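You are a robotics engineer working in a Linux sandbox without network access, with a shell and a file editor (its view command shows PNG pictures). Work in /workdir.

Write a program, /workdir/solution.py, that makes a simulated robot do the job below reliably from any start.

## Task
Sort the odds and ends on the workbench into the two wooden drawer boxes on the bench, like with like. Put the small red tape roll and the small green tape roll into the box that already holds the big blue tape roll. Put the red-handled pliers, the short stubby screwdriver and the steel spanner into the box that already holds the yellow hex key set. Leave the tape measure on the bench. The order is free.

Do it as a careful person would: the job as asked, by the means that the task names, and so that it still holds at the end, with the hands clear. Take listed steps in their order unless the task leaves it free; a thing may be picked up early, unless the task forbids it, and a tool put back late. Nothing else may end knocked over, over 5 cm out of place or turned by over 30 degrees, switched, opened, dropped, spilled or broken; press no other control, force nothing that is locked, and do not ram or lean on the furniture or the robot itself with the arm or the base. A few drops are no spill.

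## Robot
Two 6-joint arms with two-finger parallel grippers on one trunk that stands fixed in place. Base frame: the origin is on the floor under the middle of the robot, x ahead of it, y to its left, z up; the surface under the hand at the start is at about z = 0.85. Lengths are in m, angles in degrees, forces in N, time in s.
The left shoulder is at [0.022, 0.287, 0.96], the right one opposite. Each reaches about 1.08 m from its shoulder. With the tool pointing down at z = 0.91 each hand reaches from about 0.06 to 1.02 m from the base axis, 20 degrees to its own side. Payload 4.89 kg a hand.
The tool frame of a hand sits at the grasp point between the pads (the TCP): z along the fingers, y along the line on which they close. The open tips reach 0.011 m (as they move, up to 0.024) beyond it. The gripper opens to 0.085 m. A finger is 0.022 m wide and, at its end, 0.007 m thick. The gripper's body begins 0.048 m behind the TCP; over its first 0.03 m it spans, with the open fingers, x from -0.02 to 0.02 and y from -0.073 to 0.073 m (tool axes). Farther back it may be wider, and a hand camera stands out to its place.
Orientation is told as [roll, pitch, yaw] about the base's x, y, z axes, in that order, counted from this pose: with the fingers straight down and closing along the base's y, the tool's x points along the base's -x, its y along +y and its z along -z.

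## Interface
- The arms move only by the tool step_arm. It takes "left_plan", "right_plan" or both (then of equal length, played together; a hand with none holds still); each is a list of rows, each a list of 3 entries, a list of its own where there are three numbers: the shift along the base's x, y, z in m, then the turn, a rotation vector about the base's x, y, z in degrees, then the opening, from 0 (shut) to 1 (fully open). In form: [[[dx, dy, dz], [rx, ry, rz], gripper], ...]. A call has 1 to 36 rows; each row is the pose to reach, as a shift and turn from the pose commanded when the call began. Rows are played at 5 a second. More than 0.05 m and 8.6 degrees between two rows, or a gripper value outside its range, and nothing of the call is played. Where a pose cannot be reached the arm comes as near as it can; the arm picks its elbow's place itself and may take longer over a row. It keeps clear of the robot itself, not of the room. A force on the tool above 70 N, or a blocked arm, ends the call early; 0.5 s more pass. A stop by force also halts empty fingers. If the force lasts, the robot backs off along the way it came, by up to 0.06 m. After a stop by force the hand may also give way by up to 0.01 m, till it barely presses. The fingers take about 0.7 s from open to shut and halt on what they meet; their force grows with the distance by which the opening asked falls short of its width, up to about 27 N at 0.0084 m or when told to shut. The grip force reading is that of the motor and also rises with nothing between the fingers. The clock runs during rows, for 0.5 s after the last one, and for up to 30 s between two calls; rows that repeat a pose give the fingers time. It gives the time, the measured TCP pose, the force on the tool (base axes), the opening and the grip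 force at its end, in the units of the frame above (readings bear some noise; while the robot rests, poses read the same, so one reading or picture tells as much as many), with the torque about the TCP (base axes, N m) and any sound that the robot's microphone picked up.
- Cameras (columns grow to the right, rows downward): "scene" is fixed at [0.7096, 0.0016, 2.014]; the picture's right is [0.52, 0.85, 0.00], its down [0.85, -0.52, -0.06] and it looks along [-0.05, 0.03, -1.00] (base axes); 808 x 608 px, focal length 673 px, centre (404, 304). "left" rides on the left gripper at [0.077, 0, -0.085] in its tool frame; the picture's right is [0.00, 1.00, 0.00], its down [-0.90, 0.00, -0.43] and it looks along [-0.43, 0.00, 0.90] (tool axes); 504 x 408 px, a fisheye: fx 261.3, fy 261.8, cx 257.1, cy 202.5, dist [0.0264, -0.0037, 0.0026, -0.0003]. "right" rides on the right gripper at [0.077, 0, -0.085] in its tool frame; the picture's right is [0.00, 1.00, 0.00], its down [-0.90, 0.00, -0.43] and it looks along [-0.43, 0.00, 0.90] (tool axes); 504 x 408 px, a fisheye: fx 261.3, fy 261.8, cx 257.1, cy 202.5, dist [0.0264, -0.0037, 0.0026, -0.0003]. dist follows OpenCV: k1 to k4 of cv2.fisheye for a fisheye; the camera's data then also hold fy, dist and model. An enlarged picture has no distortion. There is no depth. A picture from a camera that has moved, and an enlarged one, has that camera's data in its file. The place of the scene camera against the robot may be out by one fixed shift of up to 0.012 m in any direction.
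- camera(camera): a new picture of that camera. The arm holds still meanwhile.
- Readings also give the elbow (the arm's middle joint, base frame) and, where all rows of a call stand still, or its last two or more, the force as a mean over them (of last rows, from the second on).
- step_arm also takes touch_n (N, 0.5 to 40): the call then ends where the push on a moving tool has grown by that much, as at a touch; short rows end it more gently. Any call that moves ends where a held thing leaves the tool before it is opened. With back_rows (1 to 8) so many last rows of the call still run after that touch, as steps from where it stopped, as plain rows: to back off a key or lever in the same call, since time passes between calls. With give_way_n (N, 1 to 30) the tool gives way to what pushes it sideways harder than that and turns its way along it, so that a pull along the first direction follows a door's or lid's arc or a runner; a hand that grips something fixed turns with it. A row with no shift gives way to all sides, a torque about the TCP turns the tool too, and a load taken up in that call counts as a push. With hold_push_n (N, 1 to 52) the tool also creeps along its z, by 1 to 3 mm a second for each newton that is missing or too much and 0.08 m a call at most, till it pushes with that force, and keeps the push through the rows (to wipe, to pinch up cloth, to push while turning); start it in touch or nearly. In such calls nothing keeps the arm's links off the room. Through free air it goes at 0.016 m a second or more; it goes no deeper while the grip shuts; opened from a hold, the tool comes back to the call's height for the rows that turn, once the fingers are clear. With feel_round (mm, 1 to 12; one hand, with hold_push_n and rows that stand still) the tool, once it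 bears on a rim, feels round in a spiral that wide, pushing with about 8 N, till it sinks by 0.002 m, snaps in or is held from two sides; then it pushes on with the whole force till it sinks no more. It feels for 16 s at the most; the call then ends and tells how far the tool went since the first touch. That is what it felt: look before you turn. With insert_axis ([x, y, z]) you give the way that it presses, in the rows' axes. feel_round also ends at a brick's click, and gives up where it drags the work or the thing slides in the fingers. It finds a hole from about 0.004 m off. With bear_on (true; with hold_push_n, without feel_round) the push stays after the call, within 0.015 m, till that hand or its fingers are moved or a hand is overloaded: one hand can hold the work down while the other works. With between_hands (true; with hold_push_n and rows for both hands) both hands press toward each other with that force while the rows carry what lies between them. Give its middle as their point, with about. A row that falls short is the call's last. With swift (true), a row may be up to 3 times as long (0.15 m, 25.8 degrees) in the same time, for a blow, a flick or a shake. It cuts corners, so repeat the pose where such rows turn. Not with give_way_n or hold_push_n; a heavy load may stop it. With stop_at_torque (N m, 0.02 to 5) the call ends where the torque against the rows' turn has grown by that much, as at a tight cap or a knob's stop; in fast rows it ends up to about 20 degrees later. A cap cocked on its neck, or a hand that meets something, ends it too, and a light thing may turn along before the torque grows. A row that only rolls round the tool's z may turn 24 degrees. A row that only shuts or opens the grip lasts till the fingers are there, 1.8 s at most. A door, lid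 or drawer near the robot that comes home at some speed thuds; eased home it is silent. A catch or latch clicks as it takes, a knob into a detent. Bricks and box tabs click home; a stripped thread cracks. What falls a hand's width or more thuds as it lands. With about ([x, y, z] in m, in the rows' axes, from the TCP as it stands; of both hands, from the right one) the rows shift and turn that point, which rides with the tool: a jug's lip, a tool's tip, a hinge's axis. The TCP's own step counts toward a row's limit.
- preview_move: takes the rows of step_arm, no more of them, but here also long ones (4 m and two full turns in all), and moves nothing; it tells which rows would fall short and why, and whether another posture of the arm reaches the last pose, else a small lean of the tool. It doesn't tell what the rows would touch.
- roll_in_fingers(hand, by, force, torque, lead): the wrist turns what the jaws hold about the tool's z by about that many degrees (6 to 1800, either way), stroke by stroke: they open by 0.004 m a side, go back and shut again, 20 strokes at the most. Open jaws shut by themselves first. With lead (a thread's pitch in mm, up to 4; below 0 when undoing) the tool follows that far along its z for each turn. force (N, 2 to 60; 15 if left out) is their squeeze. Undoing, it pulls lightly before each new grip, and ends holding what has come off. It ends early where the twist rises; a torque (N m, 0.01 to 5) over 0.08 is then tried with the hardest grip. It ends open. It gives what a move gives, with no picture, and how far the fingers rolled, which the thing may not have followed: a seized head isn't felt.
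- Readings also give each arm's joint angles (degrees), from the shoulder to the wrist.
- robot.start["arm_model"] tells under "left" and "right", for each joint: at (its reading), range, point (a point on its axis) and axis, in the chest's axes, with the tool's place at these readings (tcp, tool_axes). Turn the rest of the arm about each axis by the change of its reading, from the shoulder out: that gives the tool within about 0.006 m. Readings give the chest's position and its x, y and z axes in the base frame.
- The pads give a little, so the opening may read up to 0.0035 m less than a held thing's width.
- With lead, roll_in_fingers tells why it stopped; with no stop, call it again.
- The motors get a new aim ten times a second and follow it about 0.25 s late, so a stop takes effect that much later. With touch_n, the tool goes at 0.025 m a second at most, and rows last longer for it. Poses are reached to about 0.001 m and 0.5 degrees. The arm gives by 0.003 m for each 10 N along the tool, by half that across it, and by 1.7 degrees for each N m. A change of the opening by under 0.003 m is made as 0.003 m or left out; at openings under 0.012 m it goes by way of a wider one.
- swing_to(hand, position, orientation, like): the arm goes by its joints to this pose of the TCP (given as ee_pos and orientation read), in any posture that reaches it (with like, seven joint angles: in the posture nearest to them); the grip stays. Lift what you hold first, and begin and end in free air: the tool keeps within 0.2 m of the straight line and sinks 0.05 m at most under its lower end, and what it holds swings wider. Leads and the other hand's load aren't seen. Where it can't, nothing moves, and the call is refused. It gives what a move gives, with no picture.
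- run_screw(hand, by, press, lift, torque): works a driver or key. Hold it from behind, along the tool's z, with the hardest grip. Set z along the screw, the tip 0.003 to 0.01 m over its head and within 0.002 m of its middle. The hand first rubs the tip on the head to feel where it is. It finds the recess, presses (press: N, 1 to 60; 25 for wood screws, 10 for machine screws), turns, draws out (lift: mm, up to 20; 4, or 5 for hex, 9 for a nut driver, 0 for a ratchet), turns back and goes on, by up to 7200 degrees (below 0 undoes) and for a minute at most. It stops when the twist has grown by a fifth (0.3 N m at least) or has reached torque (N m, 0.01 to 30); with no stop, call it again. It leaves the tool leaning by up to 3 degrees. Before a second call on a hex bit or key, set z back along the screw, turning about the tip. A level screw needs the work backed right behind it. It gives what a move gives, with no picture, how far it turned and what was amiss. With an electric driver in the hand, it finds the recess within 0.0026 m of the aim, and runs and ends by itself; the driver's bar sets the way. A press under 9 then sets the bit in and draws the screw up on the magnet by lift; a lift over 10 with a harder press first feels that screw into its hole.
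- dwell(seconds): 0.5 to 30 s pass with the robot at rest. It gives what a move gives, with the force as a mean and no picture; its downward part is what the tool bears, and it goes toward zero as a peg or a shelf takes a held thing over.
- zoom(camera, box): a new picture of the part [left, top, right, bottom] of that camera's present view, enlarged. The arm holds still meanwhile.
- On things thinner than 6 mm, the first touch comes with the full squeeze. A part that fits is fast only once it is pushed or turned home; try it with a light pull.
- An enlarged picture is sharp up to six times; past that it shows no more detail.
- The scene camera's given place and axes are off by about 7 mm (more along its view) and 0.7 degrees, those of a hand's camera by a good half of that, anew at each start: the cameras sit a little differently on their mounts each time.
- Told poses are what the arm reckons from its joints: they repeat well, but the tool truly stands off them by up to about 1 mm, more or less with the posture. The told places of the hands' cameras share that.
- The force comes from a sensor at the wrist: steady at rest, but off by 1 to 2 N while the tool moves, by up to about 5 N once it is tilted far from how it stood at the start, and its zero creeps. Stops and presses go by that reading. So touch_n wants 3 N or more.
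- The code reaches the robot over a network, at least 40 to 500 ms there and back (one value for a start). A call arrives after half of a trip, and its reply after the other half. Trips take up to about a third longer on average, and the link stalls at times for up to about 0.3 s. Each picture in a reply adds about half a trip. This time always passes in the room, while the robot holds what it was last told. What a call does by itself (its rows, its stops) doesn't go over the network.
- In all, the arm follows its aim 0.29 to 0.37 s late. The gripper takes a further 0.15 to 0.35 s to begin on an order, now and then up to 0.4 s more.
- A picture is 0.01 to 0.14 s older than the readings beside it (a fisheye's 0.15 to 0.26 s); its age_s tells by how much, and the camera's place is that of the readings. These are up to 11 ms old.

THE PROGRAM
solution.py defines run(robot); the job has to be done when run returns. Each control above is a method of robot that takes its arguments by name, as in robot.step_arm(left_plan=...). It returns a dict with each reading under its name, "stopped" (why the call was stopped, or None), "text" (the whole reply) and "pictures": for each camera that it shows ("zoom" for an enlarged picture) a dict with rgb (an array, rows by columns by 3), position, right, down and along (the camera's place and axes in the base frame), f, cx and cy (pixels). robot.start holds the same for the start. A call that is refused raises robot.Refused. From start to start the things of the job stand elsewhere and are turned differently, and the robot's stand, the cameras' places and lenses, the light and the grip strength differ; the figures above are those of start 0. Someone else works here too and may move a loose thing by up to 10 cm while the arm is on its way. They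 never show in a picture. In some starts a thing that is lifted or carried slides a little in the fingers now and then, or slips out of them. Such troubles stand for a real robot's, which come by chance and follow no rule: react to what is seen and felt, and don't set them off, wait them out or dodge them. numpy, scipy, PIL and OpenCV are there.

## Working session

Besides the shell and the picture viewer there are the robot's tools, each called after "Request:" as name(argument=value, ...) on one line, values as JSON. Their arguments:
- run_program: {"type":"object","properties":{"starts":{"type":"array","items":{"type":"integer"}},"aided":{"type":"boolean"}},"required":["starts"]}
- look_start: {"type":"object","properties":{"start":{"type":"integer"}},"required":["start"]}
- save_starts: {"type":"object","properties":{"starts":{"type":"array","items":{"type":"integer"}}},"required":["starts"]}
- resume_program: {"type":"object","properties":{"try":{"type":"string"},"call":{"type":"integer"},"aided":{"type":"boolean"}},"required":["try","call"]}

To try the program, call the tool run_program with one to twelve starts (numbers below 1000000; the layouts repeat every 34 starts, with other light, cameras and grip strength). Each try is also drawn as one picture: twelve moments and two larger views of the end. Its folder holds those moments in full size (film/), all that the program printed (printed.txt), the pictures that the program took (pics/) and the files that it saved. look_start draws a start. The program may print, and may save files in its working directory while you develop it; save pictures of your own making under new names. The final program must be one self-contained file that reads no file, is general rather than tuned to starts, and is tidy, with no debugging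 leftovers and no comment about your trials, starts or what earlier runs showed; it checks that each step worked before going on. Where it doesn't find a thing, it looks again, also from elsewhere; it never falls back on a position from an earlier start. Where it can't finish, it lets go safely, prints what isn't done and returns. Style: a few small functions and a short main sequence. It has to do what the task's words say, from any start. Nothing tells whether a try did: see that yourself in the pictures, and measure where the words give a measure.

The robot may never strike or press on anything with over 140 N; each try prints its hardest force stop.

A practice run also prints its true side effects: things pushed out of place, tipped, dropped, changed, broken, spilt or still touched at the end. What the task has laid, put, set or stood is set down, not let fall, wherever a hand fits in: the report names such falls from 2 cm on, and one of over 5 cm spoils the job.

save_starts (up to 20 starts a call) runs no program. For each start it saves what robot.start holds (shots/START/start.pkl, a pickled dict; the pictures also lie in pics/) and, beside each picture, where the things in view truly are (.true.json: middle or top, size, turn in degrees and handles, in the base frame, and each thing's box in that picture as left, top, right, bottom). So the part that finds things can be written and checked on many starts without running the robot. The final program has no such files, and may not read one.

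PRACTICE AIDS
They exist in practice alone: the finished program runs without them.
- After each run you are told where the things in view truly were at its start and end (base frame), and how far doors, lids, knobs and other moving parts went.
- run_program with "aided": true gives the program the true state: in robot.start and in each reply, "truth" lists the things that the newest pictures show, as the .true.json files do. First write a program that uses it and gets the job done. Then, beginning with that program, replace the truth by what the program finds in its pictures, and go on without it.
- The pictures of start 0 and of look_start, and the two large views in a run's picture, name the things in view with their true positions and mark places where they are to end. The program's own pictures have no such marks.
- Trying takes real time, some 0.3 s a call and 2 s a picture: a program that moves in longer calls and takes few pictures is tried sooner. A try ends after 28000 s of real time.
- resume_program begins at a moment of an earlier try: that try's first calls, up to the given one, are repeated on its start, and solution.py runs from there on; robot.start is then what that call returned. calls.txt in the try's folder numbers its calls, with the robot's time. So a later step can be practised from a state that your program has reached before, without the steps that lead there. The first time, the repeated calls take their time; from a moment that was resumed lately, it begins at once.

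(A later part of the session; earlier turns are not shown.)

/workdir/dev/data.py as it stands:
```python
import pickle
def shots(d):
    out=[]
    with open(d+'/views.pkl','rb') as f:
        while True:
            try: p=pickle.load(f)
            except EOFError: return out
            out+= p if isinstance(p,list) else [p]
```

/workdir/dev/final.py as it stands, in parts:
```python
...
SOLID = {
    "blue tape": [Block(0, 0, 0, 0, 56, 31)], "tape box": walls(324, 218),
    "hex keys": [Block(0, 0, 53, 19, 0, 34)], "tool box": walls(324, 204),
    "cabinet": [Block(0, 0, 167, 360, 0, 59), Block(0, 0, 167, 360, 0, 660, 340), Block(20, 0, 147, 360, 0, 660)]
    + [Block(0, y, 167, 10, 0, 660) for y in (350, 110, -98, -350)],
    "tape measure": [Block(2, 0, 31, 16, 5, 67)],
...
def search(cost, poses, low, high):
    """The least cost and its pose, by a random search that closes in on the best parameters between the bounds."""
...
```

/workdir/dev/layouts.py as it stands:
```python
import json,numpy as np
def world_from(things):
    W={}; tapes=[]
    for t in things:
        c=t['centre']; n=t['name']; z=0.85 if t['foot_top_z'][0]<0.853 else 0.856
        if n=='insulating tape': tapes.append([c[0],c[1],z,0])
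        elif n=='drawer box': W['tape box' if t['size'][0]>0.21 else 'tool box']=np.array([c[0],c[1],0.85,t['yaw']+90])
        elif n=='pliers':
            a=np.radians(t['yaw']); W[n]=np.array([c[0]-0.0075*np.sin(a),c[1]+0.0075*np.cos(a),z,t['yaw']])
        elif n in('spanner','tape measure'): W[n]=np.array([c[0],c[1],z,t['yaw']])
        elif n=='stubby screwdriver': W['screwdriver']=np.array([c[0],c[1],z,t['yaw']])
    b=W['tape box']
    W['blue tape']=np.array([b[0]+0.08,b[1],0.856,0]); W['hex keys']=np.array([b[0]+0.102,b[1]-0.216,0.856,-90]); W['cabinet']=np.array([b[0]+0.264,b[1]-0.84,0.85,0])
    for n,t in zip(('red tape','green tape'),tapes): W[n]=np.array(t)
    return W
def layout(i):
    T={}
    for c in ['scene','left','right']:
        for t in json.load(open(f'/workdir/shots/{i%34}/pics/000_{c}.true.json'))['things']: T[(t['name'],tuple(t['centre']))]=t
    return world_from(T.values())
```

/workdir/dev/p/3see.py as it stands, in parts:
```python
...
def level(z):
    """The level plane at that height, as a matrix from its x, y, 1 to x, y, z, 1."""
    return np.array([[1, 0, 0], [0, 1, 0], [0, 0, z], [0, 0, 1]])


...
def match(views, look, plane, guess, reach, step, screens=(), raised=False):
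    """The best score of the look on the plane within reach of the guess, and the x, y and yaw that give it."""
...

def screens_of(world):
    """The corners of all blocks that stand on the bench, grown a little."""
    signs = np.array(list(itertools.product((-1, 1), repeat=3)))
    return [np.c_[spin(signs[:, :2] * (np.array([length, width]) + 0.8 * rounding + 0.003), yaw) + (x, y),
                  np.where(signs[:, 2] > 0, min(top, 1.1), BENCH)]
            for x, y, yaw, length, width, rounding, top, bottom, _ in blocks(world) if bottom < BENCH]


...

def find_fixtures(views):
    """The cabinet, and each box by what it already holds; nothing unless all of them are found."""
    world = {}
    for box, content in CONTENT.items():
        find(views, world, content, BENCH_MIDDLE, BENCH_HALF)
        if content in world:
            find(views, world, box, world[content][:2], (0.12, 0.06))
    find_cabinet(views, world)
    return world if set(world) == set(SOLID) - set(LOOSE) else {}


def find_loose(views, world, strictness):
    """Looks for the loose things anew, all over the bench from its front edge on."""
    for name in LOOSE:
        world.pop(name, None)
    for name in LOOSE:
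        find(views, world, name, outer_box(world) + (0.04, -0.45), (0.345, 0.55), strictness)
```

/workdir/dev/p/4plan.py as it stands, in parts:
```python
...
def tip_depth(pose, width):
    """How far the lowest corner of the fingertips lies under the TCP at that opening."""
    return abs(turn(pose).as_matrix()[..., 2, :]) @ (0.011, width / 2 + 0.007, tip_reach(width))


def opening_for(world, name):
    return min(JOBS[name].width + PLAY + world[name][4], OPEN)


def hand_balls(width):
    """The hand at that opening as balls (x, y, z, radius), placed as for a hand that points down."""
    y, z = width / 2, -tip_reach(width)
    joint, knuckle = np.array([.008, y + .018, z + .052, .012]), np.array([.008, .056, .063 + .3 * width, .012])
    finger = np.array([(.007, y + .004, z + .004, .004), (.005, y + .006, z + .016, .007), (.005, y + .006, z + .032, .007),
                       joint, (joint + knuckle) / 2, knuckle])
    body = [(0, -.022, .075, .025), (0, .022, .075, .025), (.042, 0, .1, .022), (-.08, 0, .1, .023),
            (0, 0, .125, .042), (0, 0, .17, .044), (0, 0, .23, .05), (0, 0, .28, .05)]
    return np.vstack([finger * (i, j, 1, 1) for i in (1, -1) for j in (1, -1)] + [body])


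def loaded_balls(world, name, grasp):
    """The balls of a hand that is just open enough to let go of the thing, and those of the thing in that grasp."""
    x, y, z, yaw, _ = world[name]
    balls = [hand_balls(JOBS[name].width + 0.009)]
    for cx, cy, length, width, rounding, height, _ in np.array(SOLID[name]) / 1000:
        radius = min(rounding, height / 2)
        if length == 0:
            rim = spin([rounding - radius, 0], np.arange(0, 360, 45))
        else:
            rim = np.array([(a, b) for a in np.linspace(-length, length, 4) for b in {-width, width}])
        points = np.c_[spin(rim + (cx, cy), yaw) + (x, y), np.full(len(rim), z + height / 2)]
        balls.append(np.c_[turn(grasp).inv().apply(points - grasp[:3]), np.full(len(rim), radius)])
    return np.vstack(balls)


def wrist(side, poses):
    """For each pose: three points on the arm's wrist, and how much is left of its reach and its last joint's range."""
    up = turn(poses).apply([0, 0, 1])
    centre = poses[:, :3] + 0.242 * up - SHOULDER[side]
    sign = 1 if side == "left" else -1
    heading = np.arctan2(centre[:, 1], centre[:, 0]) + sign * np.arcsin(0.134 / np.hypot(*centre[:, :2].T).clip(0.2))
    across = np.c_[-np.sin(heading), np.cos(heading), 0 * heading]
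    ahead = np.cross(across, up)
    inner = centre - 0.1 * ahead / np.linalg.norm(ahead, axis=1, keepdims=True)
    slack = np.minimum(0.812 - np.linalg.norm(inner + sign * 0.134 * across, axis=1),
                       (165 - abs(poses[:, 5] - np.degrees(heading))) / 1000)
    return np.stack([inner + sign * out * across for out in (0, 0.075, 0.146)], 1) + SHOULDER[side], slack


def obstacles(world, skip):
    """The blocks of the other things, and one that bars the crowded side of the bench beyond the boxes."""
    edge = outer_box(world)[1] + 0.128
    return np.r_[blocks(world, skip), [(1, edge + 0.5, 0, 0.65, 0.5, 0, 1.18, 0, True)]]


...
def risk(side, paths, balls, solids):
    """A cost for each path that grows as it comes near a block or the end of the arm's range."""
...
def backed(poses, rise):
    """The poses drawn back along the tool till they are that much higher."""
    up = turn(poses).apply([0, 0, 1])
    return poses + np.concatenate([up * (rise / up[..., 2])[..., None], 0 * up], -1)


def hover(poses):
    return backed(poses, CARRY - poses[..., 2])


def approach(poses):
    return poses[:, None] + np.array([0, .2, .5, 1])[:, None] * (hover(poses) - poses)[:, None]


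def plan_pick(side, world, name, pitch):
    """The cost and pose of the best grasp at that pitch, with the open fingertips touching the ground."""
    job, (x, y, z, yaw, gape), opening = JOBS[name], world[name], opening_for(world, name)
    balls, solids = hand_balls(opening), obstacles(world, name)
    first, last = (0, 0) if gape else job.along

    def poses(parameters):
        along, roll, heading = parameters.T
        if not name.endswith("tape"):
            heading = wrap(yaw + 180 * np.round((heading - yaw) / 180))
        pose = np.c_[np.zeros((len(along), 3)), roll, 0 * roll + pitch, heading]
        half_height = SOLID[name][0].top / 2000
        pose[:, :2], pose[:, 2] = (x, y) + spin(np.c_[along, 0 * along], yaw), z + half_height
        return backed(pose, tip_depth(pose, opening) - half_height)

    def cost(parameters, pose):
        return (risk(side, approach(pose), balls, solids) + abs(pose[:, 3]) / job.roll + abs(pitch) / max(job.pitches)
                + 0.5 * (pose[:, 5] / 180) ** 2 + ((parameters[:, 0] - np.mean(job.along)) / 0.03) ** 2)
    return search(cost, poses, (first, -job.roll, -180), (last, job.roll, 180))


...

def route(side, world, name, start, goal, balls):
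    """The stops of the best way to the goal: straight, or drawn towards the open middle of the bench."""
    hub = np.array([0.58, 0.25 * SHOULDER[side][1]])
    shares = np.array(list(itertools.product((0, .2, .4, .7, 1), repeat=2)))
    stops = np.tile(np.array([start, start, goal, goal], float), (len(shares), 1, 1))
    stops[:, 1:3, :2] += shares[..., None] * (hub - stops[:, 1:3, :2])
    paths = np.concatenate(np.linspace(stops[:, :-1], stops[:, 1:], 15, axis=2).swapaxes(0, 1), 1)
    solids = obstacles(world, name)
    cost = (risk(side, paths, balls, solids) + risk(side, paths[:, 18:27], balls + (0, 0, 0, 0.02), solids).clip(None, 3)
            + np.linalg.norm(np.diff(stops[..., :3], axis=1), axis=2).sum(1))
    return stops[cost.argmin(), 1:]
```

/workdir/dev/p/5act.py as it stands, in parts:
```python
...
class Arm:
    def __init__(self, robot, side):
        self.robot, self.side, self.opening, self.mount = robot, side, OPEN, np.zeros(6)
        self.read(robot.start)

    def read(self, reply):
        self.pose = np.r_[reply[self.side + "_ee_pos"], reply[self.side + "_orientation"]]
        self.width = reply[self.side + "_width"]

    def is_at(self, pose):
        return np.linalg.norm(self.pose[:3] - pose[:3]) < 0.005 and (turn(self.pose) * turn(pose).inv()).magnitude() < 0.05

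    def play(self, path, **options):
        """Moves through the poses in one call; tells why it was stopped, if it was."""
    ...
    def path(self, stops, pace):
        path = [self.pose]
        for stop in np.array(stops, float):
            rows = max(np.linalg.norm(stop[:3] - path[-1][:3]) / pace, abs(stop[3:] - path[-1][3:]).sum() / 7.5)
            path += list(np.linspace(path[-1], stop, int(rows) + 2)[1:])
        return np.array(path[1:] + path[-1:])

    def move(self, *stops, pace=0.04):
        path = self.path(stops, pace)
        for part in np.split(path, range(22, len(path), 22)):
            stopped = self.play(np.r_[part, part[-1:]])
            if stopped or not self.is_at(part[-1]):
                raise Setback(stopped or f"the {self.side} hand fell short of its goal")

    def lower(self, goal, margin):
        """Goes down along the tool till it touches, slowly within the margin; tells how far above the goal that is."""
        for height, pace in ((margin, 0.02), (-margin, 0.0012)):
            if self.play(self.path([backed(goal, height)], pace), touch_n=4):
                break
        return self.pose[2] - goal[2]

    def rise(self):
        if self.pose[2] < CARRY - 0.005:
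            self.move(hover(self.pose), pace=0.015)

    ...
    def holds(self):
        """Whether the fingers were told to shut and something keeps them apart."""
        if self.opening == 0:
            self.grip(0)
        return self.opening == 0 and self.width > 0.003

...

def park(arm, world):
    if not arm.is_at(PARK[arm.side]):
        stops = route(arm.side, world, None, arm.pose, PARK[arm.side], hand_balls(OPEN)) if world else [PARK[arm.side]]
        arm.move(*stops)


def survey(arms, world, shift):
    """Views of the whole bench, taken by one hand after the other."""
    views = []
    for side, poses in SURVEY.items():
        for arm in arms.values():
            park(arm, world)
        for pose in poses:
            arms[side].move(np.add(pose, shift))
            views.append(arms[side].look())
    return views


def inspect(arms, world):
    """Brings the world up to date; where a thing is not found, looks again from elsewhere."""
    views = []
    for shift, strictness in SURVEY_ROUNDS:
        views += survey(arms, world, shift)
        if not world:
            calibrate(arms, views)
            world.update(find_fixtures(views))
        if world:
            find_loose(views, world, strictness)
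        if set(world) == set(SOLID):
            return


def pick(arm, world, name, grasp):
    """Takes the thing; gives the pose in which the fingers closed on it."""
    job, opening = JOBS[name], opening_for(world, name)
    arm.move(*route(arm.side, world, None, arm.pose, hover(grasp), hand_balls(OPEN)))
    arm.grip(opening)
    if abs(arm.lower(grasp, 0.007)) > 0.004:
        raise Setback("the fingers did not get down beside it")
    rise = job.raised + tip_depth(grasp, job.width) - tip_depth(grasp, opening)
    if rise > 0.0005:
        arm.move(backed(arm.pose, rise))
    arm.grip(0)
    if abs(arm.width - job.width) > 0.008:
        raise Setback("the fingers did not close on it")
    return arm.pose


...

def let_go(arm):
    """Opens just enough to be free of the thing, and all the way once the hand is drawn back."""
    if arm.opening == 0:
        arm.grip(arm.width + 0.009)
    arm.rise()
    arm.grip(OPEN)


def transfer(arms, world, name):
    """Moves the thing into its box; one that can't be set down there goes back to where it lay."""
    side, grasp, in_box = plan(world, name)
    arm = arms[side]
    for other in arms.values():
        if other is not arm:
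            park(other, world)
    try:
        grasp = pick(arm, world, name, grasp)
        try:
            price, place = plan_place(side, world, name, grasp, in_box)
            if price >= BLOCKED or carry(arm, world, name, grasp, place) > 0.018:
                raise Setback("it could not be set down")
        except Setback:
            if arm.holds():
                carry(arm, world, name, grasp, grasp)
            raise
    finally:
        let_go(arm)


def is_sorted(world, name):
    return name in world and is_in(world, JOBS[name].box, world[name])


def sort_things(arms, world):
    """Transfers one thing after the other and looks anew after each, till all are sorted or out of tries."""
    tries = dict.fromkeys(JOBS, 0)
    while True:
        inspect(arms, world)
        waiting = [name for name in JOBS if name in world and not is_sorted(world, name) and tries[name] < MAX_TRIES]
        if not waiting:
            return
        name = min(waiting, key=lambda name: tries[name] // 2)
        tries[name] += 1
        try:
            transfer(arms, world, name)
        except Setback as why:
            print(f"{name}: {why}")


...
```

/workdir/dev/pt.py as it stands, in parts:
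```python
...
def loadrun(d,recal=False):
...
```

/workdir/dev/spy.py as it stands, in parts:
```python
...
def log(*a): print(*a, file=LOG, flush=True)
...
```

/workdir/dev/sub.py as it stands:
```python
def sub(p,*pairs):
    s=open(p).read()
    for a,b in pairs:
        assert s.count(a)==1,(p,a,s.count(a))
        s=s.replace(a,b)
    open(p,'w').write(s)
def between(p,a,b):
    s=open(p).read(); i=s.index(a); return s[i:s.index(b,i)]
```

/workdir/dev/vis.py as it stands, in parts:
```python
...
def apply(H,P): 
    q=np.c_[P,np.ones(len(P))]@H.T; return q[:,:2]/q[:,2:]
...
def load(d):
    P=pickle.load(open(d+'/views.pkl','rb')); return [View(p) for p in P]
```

View /workdir/dev/a.png

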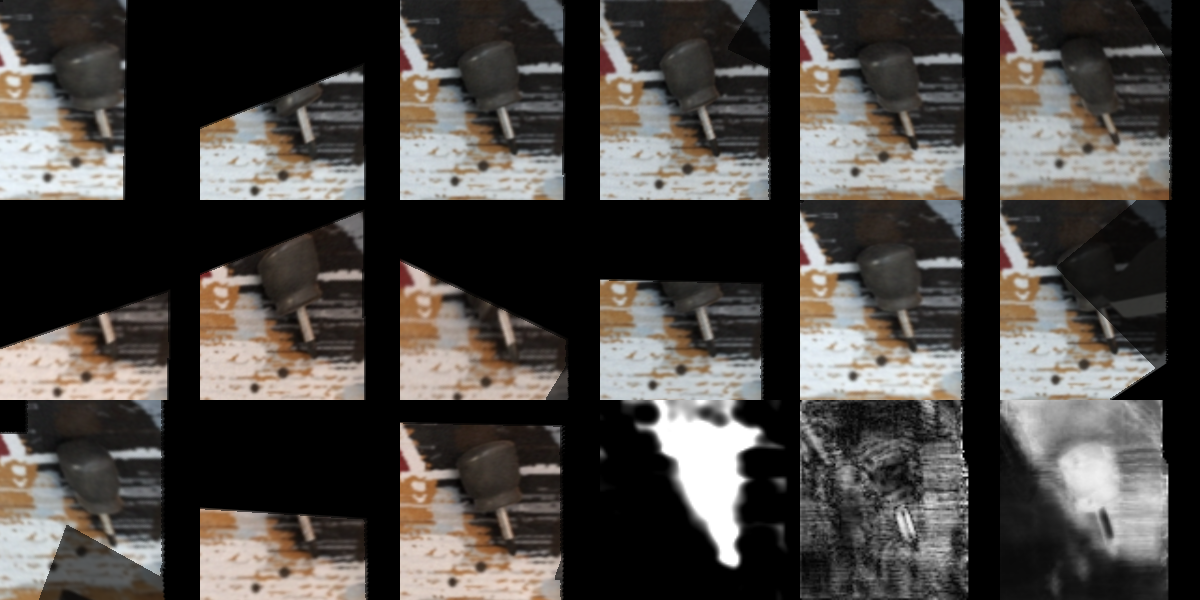

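```bash
cd /workdir/dev; cat > t7.py <<'E'
import re,glob,sys,numpy as np
def drops(d):
    L=open(d+'/log.txt').read().split('\n'); T=[]; F={}; k=-1; box=None; D=[]
    for l in L:
        if l.startswith('SURVEY'): k+=1
        if 'found tool box' in l and box is None: box=np.array(re.search(r'\[(.*?)\]',l)[1].split(),float)
        if l.startswith('DROPPED'): D.append(l.split()[1])
        m=re.match(r'   TRUE (.*?) \[(.*?)\] (\S+) tilt (\d+) \[(.*?)\]',l)
        if m and k==0: T.append((m[1],np.array(m[2].split(','),float),float(m[3]),int(m[4]),np.array(m[5].split(','),float)))
        m=re.match(r'   found (.*?) (None|\[.*?\]) (\[.*\])',l)
        if m and k==1: F[m[1]]=(None if m[2]=='None' else np.array(m[2][1:-1].split(),float),m[3])
    return T,F,box,D
if __name__=='__main__':
  for d in sorted(glob.glob(f'/workdir/runs/{sys.argv[1]}_*')):
    T,F,box,D=drops(d); print(d.split('/')[-1],D)
    for n,c,yaw,tilt,z in T:
        if n=='tape measure': continue
        names={'insulating tape':['red tape','green tape'],'stubby screwdriver':['screwdriver']}.get(n,[n])
        e=[(np.hypot(*(F[m][0][:2]-c[:2])),m) for m in names if m in F and F[m][0] is not None]
        odd=min(tilt,180-tilt)>4 and 'screw' not in n or z[0]>.86 or c[2]>.876
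        best=min(e) if e else (9,names[0])
        if odd or best[0]>.012: print('    ',n[:11],'rel tool box',np.round(c[:2]-box[:2],3),'z',c[2],z,'yaw',yaw,'tilt',tilt,'err %.0f'%(best[0]*1e3),[F[m][1] for m in names if m in F])
E
python t7.py 012
```

```text
012_start34 ['pliers', 'spanner', 'screwdriver', 'green']
     insulating  rel tool box [-0.064  0.09 ] z 0.939 [0.93  0.949] yaw 161.0 tilt 0 err 437 ['[0.75, 0.69]', '[0.09]']
     stubby scre rel tool box [-0.078 -0.177] z 0.877 [0.854 0.9  ] yaw 20.0 tilt 101 err 9000 ['[0.11]']
012_start36 ['pliers', 'screwdriver', 'green', 'red']
     insulating  rel tool box [-0.014  0.056] z 0.887 [0.844 0.931] yaw 176.0 tilt 90 err 203 ['[0.18]', '[0.76, 0.67]']
     pliers rel tool box [-0.139 -0.23 ] z 0.859 [0.845 0.873] yaw 136.0 tilt 5 err 7 ['[0.67, 0.55]']
012_start37 ['pliers', 'spanner', 'red']
     insulating  rel tool box [-0.098  0.096] z 0.939 [0.93  0.949] yaw -44.0 tilt 0 err 264 ['[0.18]', '[0.45, 0.39]']
     pliers rel tool box [-0.132 -0.228] z 0.866 [0.848 0.884] yaw 48.0 tilt 7 err 8 ['[0.59, 0.44]']
     spanner rel tool box [-0.017 -0.26 ] z 0.864 [0.848 0.88 ] yaw -61.0 tilt 8 err 6 ['[0.25, 0.18]']
012_start38 ['pliers', 'spanner', 'screwdriver', 'green']
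     pliers rel tool box [-0.152 -0.324] z 0.867 [0.848 0.886] yaw 9.0 tilt 8 err 6 ['[0.55, 0.45]']
012_start39 ['pliers', 'green', 'red']
     insulating  rel tool box [-0.14   0.064] z 0.939 [0.93  0.949] yaw 65.0 tilt 0 err 179 ['[0.8, 0.73]', '[0.12]']
012_start41 ['pliers', 'spanner', 'screwdriver']
012_start42 ['pliers', 'spanner', 'green']
     insulating  rel tool box [-0.05   0.095] z 0.939 [0.93  0.949] yaw -3.0 tilt 0 err 285 ['[0.55, 0.5]', '[0.06]']
     pliers rel tool box [-0.147 -0.159] z 0.871 [0.85  0.892] yaw -41.0 tilt 33 err 6 ['[0.28, 0.23, 0.21, 0.22, 0.2, 0.16, 0.22]']
012_start43 ['pliers', 'spanner', 'screwdriver']
     stubby scre rel tool box [-0.212  0.011] z 0.897 [0.847 0.946] yaw 171.0 tilt 97 err 9000 ['[0.16]']
012_start46 ['pliers', 'screwdriver']
012_start47 ['pliers', 'screwdriver', 'green', 'red']
     insulating  rel tool box [-0.146  0.105] z 0.939 [0.93  0.949] yaw -128.0 tilt 0 err 9000 ['[0.2]', '[0.11]']
     insulating  rel tool box [ 0.034 -0.062] z 0.887 [0.846 0.928] yaw -177.0 tilt 90 err 9000 ['[0.2]', '[0.11]']
012_start52 ['pliers', 'spanner', 'green', 'red']
     insulating  rel tool box [-0.172 -0.026] z 0.88 [0.842 0.918] yaw -88.0 tilt 90 err 120 ['[0.75, 0.67]', '[0.1]']
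     stubby scre rel tool box [ 0.024 -0.355] z 0.866 [0.85  0.883] yaw 68.0 tilt 0 err 23 ['[0.24, 0.27]']
012_start53 ['spanner', 'screwdriver', 'green', 'red']
     insulating  rel tool box [-0.11   0.107] z 0.939 [0.93  0.949] yaw -38.0 tilt 0 err 57 ['[0.48, 0.51]', '[0.06]']
```

```bash
cd /workdir/dev; cp -r p p_v1; cp final.py final_v1.py
cat > p/1head.py <<'E'
"""Sorts the tape rolls and the hand tools on the workbench into the two drawer boxes.

The hand cameras survey the bench, and drawn outlines of the things are matched against all their views at once.
Each grasp and each placing is searched in a block model of the scene and ends on touch; a new survey checks it.

Lengths are in m (in looks and blocks in mm) and angles in degrees. A pose is x, y, z, roll, pitch, yaw.
The world maps the name of each thing that was found to its place and to the form in which it lies there.
"""
import itertools
from collections import namedtuple

import cv2
import numpy as np
from scipy.optimize import least_squares
from scipy.spatial.transform import Rotation

BENCH, FLOOR, RIM = 0.85, 0.856, 0.93  # heights of the bench, and of the boxes' floors and rims
CARRY = 0.995  # the height of a travelling hand
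BENCH_MIDDLE, BENCH_HALF = (0.73, -0.11), (0.35, 0.61)  # the part of the bench that the survey shows
OPEN = 0.085  # the widest opening
BLOCKED = 100  # the cost from which on a motion is ruled out
SURE = 0.55  # the score of a match from which on no other form of the thing is tried
MAX_TRIES = 8
SHOULDER = {"left": (0.06, 0.42, 0.96), "right": (0.06, -0.42, 0.96)}
PARK = {"left": (0.40, 0.36, 1.25, 0, 0, 0), "right": (0.40, -0.52, 1.2, 0, 0, 0)}
SURVEY = {
    "right": [(.46, -.58, 1.1, 0, -12, 0), (.58, -.43, 1.1, 0, 6, 0), (.46, -.28, 1.1, 0, -12, 0),
              (.58, -.13, 1.1, 0, 6, 0), (.68, -.07, 1.1, 0, -16, 0), (.60, -.22, 1.1, 0, -28, 0),
              (.68, -.24, 1.1, 0, 0, -65), (.68, -.37, 1.1, 0, -16, 0), (.68, -.44, 1.1, 0, 0, 65),
              (.60, -.50, 1.1, 0, -28, 0)],
    "left": [(.52, .27, 1.17, 0, 0, 0), (.66, .27, 1.2, 0, -10, 0), (.66, .14, 1.2, 0, -10, 0),
             (.66, 0, 1.2, 0, -10, 0), (.62, -.12, 1.1, 0, -30, 0), (.64, -.03, 1.1, 0, 0, -65),
             (.46, 0, 1.1, 0, -12, 0), (.58, .13, 1.1, 0, 6, 0)]}
# The first look and the second: the shift of the survey's poses, and how much of a look's least score is asked for.
SURVEY_ROUNDS = [((0, 0, 0, 0, 0, 0), 1), ((-.05, -.06, 0, 0, 6, 20), 0.6)]
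CONTENT = {"tape box": "blue tape", "tool box": "hex keys"}

# Where a thing belongs, and where in that box the hand had best stand to set it down.
Job = namedtuple("Job", "box slots")
JOBS = {"red tape": Job("tape box", [(-.052, -.047)]), "green tape": Job("tape box", [(-.052, .033)]),
        "screwdriver": Job("tool box", [(-.105, -.064), (.035, -.064)]), "spanner": Job("tool box", [(-.035, .066)]),
        "pliers": Job("tool box", [(-.035, .002)])}
Thing = namedtuple("Thing", "xy z yaw form")


class Setback(Exception):
    """A step did not work as planned."""


def turn(pose):
    return Rotation.from_euler("xyz", np.asarray(pose, float)[..., 3:], degrees=True)


def spin(xy, yaw):
    c, s = np.cos(np.radians(yaw)), np.sin(np.radians(yaw))
    xy = np.asarray(xy)
    return np.stack([c * xy[..., 0] - s * xy[..., 1], s * xy[..., 0] + c * xy[..., 1]], -1)


def wrap(angle, period=360):
    return (angle + period / 2) % period - period / 2


def is_in(box, xy, z):
    return z < RIM - 0.01 and (abs(spin(xy - box.xy, -box.yaw)) < (0.15, 0.09)).all()


def outer_box(world):
    """The x and y of the box that stands farthest to the left."""
    return max((world[box].xy for box in CONTENT), key=lambda xy: xy[1])


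E
cat > p/2shapes.py <<'E'
# ---- What the things are like

# One way for a thing to lie: how it looks, what room it takes, how it may be taken and how high it rests.
Form = namedtuple("Form", "look blocks grips base", defaults=[(), BENCH])
# A thing as seen from above: the least score that counts as a find, the height of its outline, how far it may be
# turned, the parts of the outline (each of them has to show), its colour and lines that run within that colour.
Look = namedtuple("Look", "least height turns parts colour fill", defaults=[None, []])
# An upright block: its middle, half its length and width, the radius that rounds it off, its top and its bottom.
Block = namedtuple("Block", "x y length width rounding top bottom", defaults=[-500])
# along, aside: where on the thing's axis the hand may take it, and how far beside that; width, opening: of the thing
# there and of the fingers; raised: how far above its base the fingertips close; roll, pitches: how the hand may lean
# as it takes the thing; lean: by how much the hand's roll and pitch may change till it sets the thing down
Grip = namedtuple("Grip", "along aside width opening raised roll pitches lean")


def circle(x, y, radius):
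    return spin([radius, 0], np.arange(0, 361, 15)) + (x, y)


def mirrored(*lines):
    return [np.array(line) * (1, side) for line in lines for side in (1, -1)]


def drawer_box(length, width):
    rims = (length / 2, width / 2), (length / 2 - 8.5, width / 2 - 14.5)
    sides = mirrored(*[[(-x, y), (x, y)] for x, y in rims])
    ends = [[(x * end, -y), (x * end, y)] for x, y in rims for end in (1, -1)]
    walls = [wall for side in (1, -1) for wall in (Block(side * (length - 9) / 2, 0, 4.5, width / 2, 0, 80),
                                                   Block(0, side * (width - 15) / 2, length / 2, 7.5, 0, 80))]
    return Form(Look(0.27, 80, 15, [sides, ends]), walls)


def flat_roll(colour, height=19, outer=31, inner=19.5):
    look = Look(0.45, height, 0, [[circle(0, 0, outer), circle(0, 0, inner)]], colour,
                [circle(0, 0, (outer + inner) / 2)])
    return Form(look, [Block(0, 0, 0, 0, outer, height)], [ACROSS_ROLL])


def fallen_rolls(colour):
    """A small roll on its edge, on another thing or on the boxes' rims."""
    look = Look(0.3, 56, 90, [[[(side, -18), (side, 18)] for side in (9.5, -9.5)]], colour,
                [[(side, -26), (side, 26)] for side in (5, -5)])
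    on_edge = Form(look, [Block(0, 0, 0.5, 22, 9, 62)], [ACROSS_ROLL._replace(raised=0.014)])
    return [on_edge] + [flat_roll(colour)._replace(base=base) for base in (BENCH + 0.019, BENCH + 0.034, RIM)]


def pliers(spread):
    """The wider the pliers gape, the nearer to their joint lies the origin, by which they are taken."""
    outside = [(-85, 23), (-80, 27), (-45, 27.5), (-20, 25.5), (0, 23), (10, 22.5), (16, 18), (34, 11)]
    inside = [(-85, 23), (-85, 17), (-80, 14), (-45, 14.5), (-20, 12.5), (0, 9), (10, 6.5), (16, 9), (33, 3)]
    jaw, handle = [(45, -12), (70, -12), (87, -5.5)], [(-80, 20.5), (-50, 21), (-20, 19.5), (0, 16.5), (8, 15)]
    *edges, fill = [spin(np.subtract(line, (42, 0)), -spread / 2) + (42 - 0.45 * spread, 0)
                    for line in (outside, inside, jaw, handle)]
    look = Look(0.35, 10, 180, [[edge * (1, side) for edge in edges] for side in (1, -1)], (175, 65, 65),
                mirrored(fill))
    along, opening = (0, 0) if spread else (-.045, .005), min(0.066 + spread / 1000, OPEN)
    return Form(look, [Block(-33, 0, 46, 20, 7, 16), Block(54, 0, 27, 6, 6, 13)],
                [Grip(along, 0, .052, opening, .001, 5, (0, 12, 22, 32), (12, 5))])


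RED, GREEN, DARK = (180, 60, 60), (62, 126, 70), (54, 54, 54)
ACROSS_ROLL = Grip((0, 0), 0, .062, .076, .002, 8, (0, 15, 25, 34), (12, 14))
FIXTURES = {
    "blue tape": flat_roll((54, 88, 162), 31, 56, 41), "tape box": drawer_box(324, 218),
    "hex keys": Form(Look(0.45, 34, 90, [mirrored([(-52, 13), (52, 13), (52, 18), (-52, 18), (-52, 13)])],
                          (205, 180, 85), mirrored([(-50, 15.5), (50, 15.5)])), [Block(0, 0, 53, 19, 0, 34)]),
    "tool box": drawer_box(324, 204),
    "cabinet": Form(Look(0.2, 39, 6, [[[(0, -200), (0, 200)]]], (205, 160, 105), [[(8, -200), (8, 200)]]),
                    [Block(0, 0, 167, 360, 0, 59), Block(0, 0, 167, 360, 0, 660, 340), Block(20, 0, 147, 360, 0, 660)]
                    + [Block(0, y, 167, 10, 0, 660) for y in (350, 110, -98, -350)])}
CABINET_FRONT = Look(0.25, 0, 0, [[[(y + side, 65), (y + side, 150)] for y in (350, 110, -98) for side in (10, -10)]
                                  + [[(-300, 39), (340, 39), (340, 0), (360, 0), (360, 65)]]])
TAPE_MEASURE = Form(Look(0.45, 60, 180, [mirrored([(-20, 16), (20, 16)]), [circle(22.5, 0, 8.5)]], (68, 68, 68),
                         mirrored([(-22, 9), (10, 9), (10, 3), (-22, 3)])), [Block(2, 0, 31, 16, 5, 67)])
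SPANNER = Form(
    Look(0.27, 4, 180, [mirrored([(-66, 5.5), (0, 6.2), (40, 7.5), (60, 10)]),
                        [circle(-76.5, 0, 10.3), circle(-76.5, 0, 6.8), circle(74.5, 0, 6.5)[6:19],
                         circle(73.5, 0, 14.5)[2:10], circle(73.5, 0, 14.5)[15:23]]]),
    [Block(-10, 0, 56, 3, 4, 6), Block(-77, 0, 0, 0, 10, 9), Block(73, 0, 0, 0, 15, 8)],
    [Grip((-.055, .045), 0, .013, .027, -.003, 3, (0, 8, 16, 24), (22, 5))])
SCREWDRIVER = Form(
    Look(0.3, 16, 180, [mirrored([(-50, 0), (-49, 10), (-42, 17), (-22, 17), (-6, 12.5), (1, 13), (4, 10), (4, 3)]),
                        mirrored([(6, 2.7), (44, 2.7), (47, 0)])],
         DARK, mirrored([(-44, 4), (-40, 11), (-22, 11), (-2, 7)], [(-40, 3), (-2, 2)])),
    [Block(-23, 0, 11, 0, 17, 33), Block(25, 0, 19, 0, 3, 33)],
    [Grip((-.034, -.016), 0, .035, .049, .005, 25, (0, 12, 25, 34), (32, 12))])
# The loose things as they usually lie (the plainest to see come first), and as they may lie after a fall.
LOOSE = {"tape measure": [TAPE_MEASURE], "red tape": [flat_roll(RED)], "green tape": [flat_roll(GREEN)],
         "pliers": [pliers(spread) for spread in range(0, 46, 9)], "spanner": [SPANNER], "screwdriver": [SCREWDRIVER]}
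FALLEN = {"red tape": fallen_rolls(RED), "green tape": fallen_rolls(GREEN)}


def blocks(world, skip=None):
    """Rows of x, y, yaw, half length, half width, rounding, top, bottom and whether it must never be touched."""
    return np.reshape([(*spin(part[:2], yaw) + xy, yaw, *part[2:5], *part[5:] + z, name not in JOBS)
                       for name, (xy, z, yaw, form) in world.items() if name != skip
                       for part in np.array(form.blocks) / 1000], (-1, 9))


E
python - <<'E'
from sub import *
p='p/3see.py'
sub(p,(between(p,'def screens_of','def find_fixtures'),'''def screens_of(world, base):
    """The corners of all blocks that stand on the bench and rise above that height, grown a little."""
    signs = np.array(list(itertools.product((-1, 1), repeat=3)))
    return [np.c_[spin(signs[:, :2] * (np.array([length, width]) + 0.8 * rounding + 0.003), yaw) + (x, y),
                  np.where(signs[:, 2] > 0, min(top, 1.1), BENCH)]
            for x, y, yaw, length, width, rounding, top, bottom, _ in blocks(world)
            if bottom < BENCH and top > base + 0.003]


def find(views, world, name, forms, area, strictness=1):
    """Enters the thing into the world if the views show it, apart from the things that are in there already."""
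    finds, (middle, half) = [], area
    for form in forms:
        look, screens = form.look, screens_of(world, form.base)
        score, rough = match(views, look, level(form.base + look.height / 1000), (*middle, 0), (*half, look.turns),
                             0.003, screens, raised=name in LOOSE and form.base == BENCH)
        finds.append((score / look.least, rough, form, screens))
        if score > SURE:
            break
    merit, rough, form, screens = max(finds, key=lambda found: found[0])
    if merit >= strictness:
        look, z = form.look, form.base
        if name in LOOSE and any(is_in(world[box], rough[:2], z) for box in CONTENT):
            z += FLOOR - BENCH
        reach = 0.008, 0.008, min(look.turns, 6)
        _, (*xy, yaw) = match(views, look, level(z + look.height / 1000), rough, reach, 0.001, screens)
        world[name] = Thing(np.array(xy), z, yaw, form)


def find_cabinet(views, world):
    """Finds the front edge of the cabinet's lowest shelf, then the uprights along it."""
    form = FIXTURES["cabinet"]
    shelf = level(BENCH + form.look.height / 1000)
    edge_score, (x, y, yaw) = match(views, form.look, shelf, (0.9, -0.45, 0), (0.15, 0, form.look.turns), 0.001)
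    front = np.array([[*spin([0, 1], yaw), 0, 0], [0, 0, 1, 0], [x, y, BENCH, 1]]).T
    front_score, (along, _, _) = match(views, CABINET_FRONT, front, (0, 0, 0), (0.3, 0.002, 0), 0.002)
    if edge_score >= form.look.least and front_score >= CABINET_FRONT.least:
        world["cabinet"] = Thing(spin([0.167, along], yaw) + (x, y), BENCH, yaw, form)


'''),
(open(p).read()[open(p).read().index('def find_fixtures'):],'''def find_fixtures(views):
    """The cabinet, and each box by what it already holds; nothing unless all of them are found."""
    world = {}
    for box, content in CONTENT.items():
        find(views, world, content, [FIXTURES[content]], (BENCH_MIDDLE, BENCH_HALF))
        if content in world:
            find(views, world, box, [FIXTURES[box]], (world[content].xy, (0.12, 0.06)))
    find_cabinet(views, world)
    return world if set(world) == set(FIXTURES) else {}


def find_loose(views, world, strictness):
    """Looks for the loose things anew, all over the bench from its front edge on."""
    for name in LOOSE:
        world.pop(name, None)
    for name, forms in [*LOOSE.items(), *FALLEN.items()]:
        if name not in world:
            find(views, world, name, forms, (outer_box(world) + (0.04, -0.45), (0.345, 0.55)), strictness)


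'''))
E
tail -5 p/3see.py | cat -A | tail -3
```

```text
            find(views, world, name, forms, (outer_box(world) + (0.04, -0.45), (0.345, 0.55)), strictness)$
$
$
```

```bash
cd /workdir/dev; python - <<'E'
from sub import *
p='p/4plan.py'
sub(p,
(between(p,'def opening_for','def hand_balls'),''),
(between(p,'def loaded_balls','def wrist'),'''def loaded_balls(thing, grip, grasp):
    """The balls of a hand that is just open enough to let go of the thing, and those of the thing in that grasp."""
    balls = [hand_balls(grip.width + 0.009)]
    for x, y, length, width, rounding, height, _ in np.array(thing.form.blocks) / 1000:
        radius = min(rounding, height / 2)
        if length + width == 0:
            rim = spin([rounding - radius, 0], np.arange(0, 360, 45))
        else:
            rim = np.array([(a, b) for a in set(np.linspace(-length, length, 4)) for b in {-width, width}])
        points = np.c_[spin(rim + (x, y), thing.yaw) + thing.xy, np.full(len(rim), thing.z + min(height / 2, 0.017))]
        balls.append(np.c_[turn(grasp).inv().apply(points - grasp[:3]), np.full(len(rim), radius)])
    return np.vstack(balls)


'''),
(between(p,'def plan_pick','def route'),'''def plan_pick(side, world, name, grip, pitch):
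    """The cost and pose of the best grasp at that pitch."""
    xy, z, yaw, form = world[name]
    balls, solids, half_height = hand_balls(grip.opening), obstacles(world, name), form.blocks[0].top / 2000

    def poses(parameters):
        along, roll, heading = parameters.T
        if form.look.turns:
            heading = wrap(yaw + 180 * np.round((heading - yaw) / 180))
        point = xy + spin(np.c_[along, 0 * along], yaw) + spin([0, grip.aside], heading)
        pose = np.c_[point, 0 * roll + z + half_height, roll, 0 * roll + pitch, heading]
        return backed(pose, tip_depth(pose, grip.width) + grip.raised - half_height)

    def cost(parameters, pose):
        return (risk(side, approach(pose), balls, solids) + abs(pose[:, 3]) / grip.roll + abs(pitch) / max(grip.pitches)
                + 0.5 * (pose[:, 5] / 180) ** 2 + ((parameters[:, 0] - np.mean(grip.along)) / 0.03) ** 2)
    return search(cost, poses, (grip.along[0], -grip.roll, -180), (grip.along[1], grip.roll, 180))


def plan_place(side, world, name, grip, grasp, in_box):
    """The cost and pose of the best placing for that grasp: in the thing's box, or else in the open on the bench."""
    job, balls, solids = JOBS[name], loaded_balls(world[name], grip, grasp), obstacles(world, name)
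    if in_box:
        (xy, _, yaw, _), half, slots, ground = world[job.box], (0.13, 0.075), job.slots, FLOOR
    else:
        xy, yaw, half, slots, ground = (0.6, -0.1), 0, (0.08, 0.15), [(0, 0)], BENCH

    def poses(parameters):
        place, lean, heading = np.split(parameters, (2, 4), 1)
        pose = np.c_[xy + spin(place, yaw), 0 * heading, grasp[3:5] + lean, heading]
        pose[:, 2] = ground - (turn(pose).as_matrix()[:, 2] @ balls[:, :3].T - balls[:, 3]).min(1)
        return pose

    def cost(parameters, pose):
        off_slot = (((parameters[:, None, :2] - slots) / (0.05, 0.015)) ** 2).sum(2).min(1)
        askew = (in_box and job.box == "tool box") * (wrap(pose[:, 5] - yaw, 180) / 15) ** 2
        return (risk(side, approach(pose), balls, solids) + ((parameters[:, 2:4] / grip.lean) ** 2).sum(1)
                + off_slot + askew + 0.3 * (pose[:, 5] / 180) ** 2)
    limit = np.r_[half, grip.lean, 170]
    return search(cost, poses, -limit, limit)


def plan(world, name):
    """The best hand, grip and grasp, and whether they get the thing into its box or only to a better place."""
    least, best = BLOCKED, None
    for rank, grip in enumerate(world[name].form.grips):
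        for pitch, sign, side in itertools.product(grip.pitches, (1, -1), SHOULDER):
            price, grasp = plan_pick(side, world, name, grip, sign * pitch)
            for in_box, detour in ((True, 0), (False, 8)):
                total = price + 5 * rank + detour
                if total < least:
                    total += plan_place(side, world, name, grip, grasp, in_box)[0]
                if total < least:
                    least, best = total, (side, grip, grasp, in_box)
    if best is None:
        raise Setback("there is no room for a hand to take it")
    return best


'''))
p='p/5act.py'
sub(p,
('''        self.robot, self.side, self.opening, self.mount = robot, side, OPEN, np.zeros(6)
''','''        self.robot, self.side, self.opening, self.pose, self.mount = robot, side, OPEN, np.zeros(6), np.zeros(6)
'''),
('''        self.pose = np.r_[reply[self.side + "_ee_pos"], reply[self.side + "_orientation"]]
''','''        *lean, yaw = reply[self.side + "_orientation"]
        self.pose = np.r_[reply[self.side + "_ee_pos"], lean, self.pose[5] + wrap(yaw - self.pose[5])]
'''),
('''        return np.linalg.norm(self.pose[:3] - pose[:3]) < 0.005 and (turn(self.pose) * turn(pose).inv()).magnitude() < 0.05
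''','''        askew = (turn(self.pose) * turn(pose).inv()).magnitude()
        return np.linalg.norm(self.pose[:3] - pose[:3]) < 0.005 and askew < 0.05
'''),
(between(p,'    def lower','    def rise'),'''    def lower(self, goal, slow):
        """Goes down along the tool till it touches, slowly on the last stretch; tells how much of the way is left."""
        for height, pace in ((slow, 0.02), (0, 0.0012)):
            if self.play(self.path([backed(goal, height)], pace), touch_n=4):
                break
        return self.pose[2] - goal[2]

'''),
(between(p,'def park','def survey'),'''def park(arm, world):
    goal = PARK[arm.side]
    if not arm.is_at(goal):
        arm.rise()
        arm.move(*route(arm.side, world, None, arm.pose, goal, hand_balls(OPEN)) if world else [goal])


'''),
('if set(world) == set(SOLID):','if set(LOOSE) <= set(world):'),
(between(p,'def pick','def let_go'),'''def pick(arm, world, grip, grasp):
    """Takes a thing; gives the pose in which the fingers closed on it."""
    arm.move(*route(arm.side, world, None, arm.pose, hover(grasp), hand_balls(OPEN)))
    arm.grip(grip.opening)
    if arm.lower(grasp, 0.009) > 0.004 - min(grip.raised, 0):
        raise Setback("the fingers did not get down beside it")
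    arm.grip(0)
    if abs(arm.width - grip.width) > 0.008:
        raise Setback("the fingers did not close on it")
    return arm.pose


def carry(arm, world, name, balls, place):
    """Carries the held thing to the place and lowers it till it touches; tells whether that is about at the ground."""
    arm.rise()
    arm.move(*route(arm.side, world, name, arm.pose, hover(place), balls), pace=0.03)
    return arm.lower(backed(place, -0.012), 0.024) < 0.03


'''),
(between(p,'def transfer','def sort_things'),'''def transfer(arms, world, name):
    """Moves the thing into its box; one that can't be set down there goes back to where it lay."""
    side, grip, grasp, in_box = plan(world, name)
    arm = arms[side]
    for other in arms.values():
        if other is not arm:
            park(other, world)
    try:
        grasp = pick(arm, world, grip, grasp)
        balls = loaded_balls(world[name], grip, grasp)
        try:
            price, place = plan_place(side, world, name, grip, grasp, in_box)
            if price >= BLOCKED or not carry(arm, world, name, balls, place):
                raise Setback("it could not be set down")
        except Setback:
            if arm.holds():
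                carry(arm, world, name, balls, grasp)
            raise
    finally:
        let_go(arm)


def is_sorted(world, name):
    return name in world and is_in(world[JOBS[name].box], world[name].xy, world[name].z)


'''))
sub('pt.py',(open('pt.py').read()[open('pt.py').read().index('def err'):],'''def vec(t): return np.r_[t.xy,t.z,t.yaw]
_layout=layout
def thing(n,v,form=None): return Thing(np.array(v[:2]),v[2],v[3],form or (FIXTURES[n] if n in FIXTURES else LOOSE[n][0]))
def layout(i):
    W=_layout(i); W['blue tape'][2]=W['hex keys'][2]=BENCH
    return {n:thing(n,v) for n,v in W.items()}
def landing(t, grasp, place, floor):
    mid = place[:3] + (turn(place) * turn(grasp).inv()).apply(np.r_[t.xy,t.z] - grasp[:3])
    return Thing(mid[:2], floor, wrap(t.yaw + place[5] - grasp[5]),t.form)
def clearance(W,name):
    t=W[name]; g=np.r_[t.xy,t.z,0,0,0]; b=loaded_balls(t,ACROSS_ROLL,g)[len(hand_balls(.05)):]
    at=b[:,:3]+g[:3]; out=[]
    for cx,cy,yaw,l,w,r,top,bot,_ in obstacles(W,name):
        if bot>BENCH: continue
        q=abs(spin(at[:,:2]-(cx,cy),-yaw)); out.append((outside(q[:,0]-l,q[:,1]-w)-r-b[:,3]).min())
    return min(out)
def fixtures(d,S):
    f='/workdir/runs/'+d+'/fix.pkl'
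    if not os.path.exists(f): pickle.dump({n:vec(t) for n,t in find_fixtures(S[0][:18]).items()},open(f,'wb'))
    return {n:thing(n,v) for n,v in pickle.load(open(f,'rb')).items()}
def area(W): return outer_box(W) + (0.04, -0.45), (0.345, 0.55)
def show(t): return None if t is None else (vec(t), 'base %.3f h%d'%(t.form.base,t.form.look.height))
'''))
E
cat > t8.py <<'E'
exec(open('/workdir/dev/pt.py').read())
from t7 import drops
for d in [f'{sys.argv[1]}_start{s}' for s in sys.argv[2:]]:
    S,arms=loadrun(d); W=fixtures(d,S); T,F,box,D=drops('/workdir/runs/'+d); U=S[1][:18]
    find_loose(U,W,1); print(d)
    for n,c,yaw,tilt,z in T:
        if n=='insulating tape': print('    true',c,yaw,tilt)
    for n in FALLEN:
        K={k:t for k,t in W.items() if k!=n}; sc=[]
        for f in LOOSE[n]+FALLEN[n]:
            s,r=match(U,f.look,level(f.base+f.look.height/1000),(*area(W)[0],0),(*area(W)[1],f.look.turns),.003,screens_of(K,f.base),f.base==BENCH); sc.append(f'{s:.2f}')
        print('   ',n,show(W.get(n)),sc,flush=True)
E
python t8.py 012 34 36 37 39 47 52 53 > o1.txt & python t8.py 012 42 38 41 43 > o2.txt; wait; cat o1.txt o2.txt
```

```text
012_start34
    true [ 0.529 -0.176  0.859] -43.0 0
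    true [0.72  0.217 0.939] 161.0 0
    red tape (array([ 0.528, -0.176,  0.85 ,  0.   ]), 'base 0.850 h19') ['0.77', '0.22', '0.33', '0.20', '0.18']
    green tape (array([0.72 , 0.217, 0.93 , 0.   ]), 'base 0.930 h19') ['0.07', '0.22', '0.09', '0.14', '0.70']
012_start36
    true [0.718 0.184 0.887] 176.0 90
    true [0.523 0.129 0.859] 32.0 0
    red tape (array([ 0.708,  0.186,  0.856, 86.   ]), 'base 0.850 h56') ['0.16', '0.46', '0.15', '0.17', '0.14']
    green tape (array([0.522, 0.13 , 0.85 , 0.   ]), 'base 0.850 h19') ['0.76', '0.31', '0.47', '0.37', '0.21']
012_start37
    true [0.635 0.174 0.939] -44.0 0
    true [ 0.672 -0.089  0.859] -149.0 0
    red tape (array([0.634, 0.174, 0.93 , 0.   ]), 'base 0.930 h19') ['0.10', '0.24', '0.15', '0.13', '0.76']
    green tape (array([ 0.672, -0.087,  0.85 ,  0.   ]), 'base 0.850 h19') ['0.46', '0.17', '0.24', '0.17', '0.10']
012_start39
    true [0.573 0.011 0.859] -9.0 180
    true [0.694 0.143 0.939] 65.0 0
    red tape (array([0.573, 0.012, 0.85 , 0.   ]), 'base 0.850 h19') ['0.80', '0.23', '0.43', '0.27', '0.17']
    green tape (array([0.694, 0.144, 0.93 , 0.   ]), 'base 0.930 h19') ['0.12', '0.26', '0.16', '0.19', '0.73']
012_start47
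    true [0.587 0.133 0.939] -128.0 0
    true [ 0.767 -0.034  0.887] -177.0 90
    red tape (array([0.586, 0.133, 0.93 , 0.   ]), 'base 0.930 h19') ['0.08', '0.26', '0.13', '0.17', '0.78']
    green tape (array([  0.76 ,  -0.035,   0.856, -90.   ]), 'base 0.850 h56') ['0.12', '0.58', '0.15', '0.13', '0.12']
012_start52
    true [0.553 0.156 0.859] -29.0 0
    true [0.611 0.051 0.88 ] -88.0 90
    red tape (array([0.553, 0.155, 0.85 , 0.   ]), 'base 0.850 h19') ['0.75', '0.23', '0.42', '0.32', '0.17']
    green tape (array([0.611, 0.05 , 0.85 , 3.   ]), 'base 0.850 h56') ['0.10', '0.41', '0.14', '0.14', '0.15']
012_start53
    true [0.621 0.292 0.865] -94.0 180
    true [0.624 0.234 0.939] -38.0 0
    red tape (array([0.62 , 0.291, 0.856, 0.   ]), 'base 0.850 h19') ['0.48', '0.25', '0.50', '0.34', '0.15']
    green tape (array([0.624, 0.233, 0.93 , 0.   ]), 'base 0.930 h19') ['0.05', '0.12', '0.06', '0.17', '0.73']
012_start42
    true [ 0.597 -0.027  0.859] 153.0 0
    true [0.734 0.223 0.939] -3.0 0
    red tape (array([ 0.597, -0.027,  0.85 ,  0.   ]), 'base 0.850 h19') ['0.55', '0.42', '0.32', '0.23', '0.13']
    green tape (array([0.735, 0.223, 0.93 , 0.   ]), 'base 0.930 h19') ['0.06', '0.23', '0.09', '0.13', '0.74']
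012_start38
    true [ 0.75  -0.221  0.859] -105.0 0
    true [0.802 0.131 0.865] 54.0 0
    red tape (array([ 0.751, -0.221,  0.85 ,  0.   ]), 'base 0.850 h19') ['0.44', '0.22', '0.21', '0.15', '0.11']
    green tape (array([0.802, 0.132, 0.856, 0.   ]), 'base 0.850 h19') ['0.64', '0.25', '0.56', '0.39', '0.15']
012_start41
    true [ 0.65  -0.063  0.859] 119.0 0
    true [ 0.78  -0.186  0.859] 141.0 0
    red tape (array([ 0.649, -0.062,  0.85 ,  0.   ]), 'base 0.850 h19') ['0.70', '0.21', '0.36', '0.23', '0.13']
    green tape (array([ 0.778, -0.185,  0.85 ,  0.   ]), 'base 0.850 h19') ['0.69', '0.22', '0.39', '0.27', '0.15']
012_start43
    true [ 0.631 -0.084  0.859] 19.0 0
    true [ 0.839 -0.114  0.859] 150.0 0
    red tape (array([ 0.63 , -0.084,  0.85 ,  0.   ]), 'base 0.850 h19') ['0.74', '0.20', '0.42', '0.26', '0.14']
    green tape (array([ 0.837, -0.114,  0.85 ,  0.   ]), 'base 0.850 h19') ['0.64', '0.16', '0.41', '0.25', '0.11']
```

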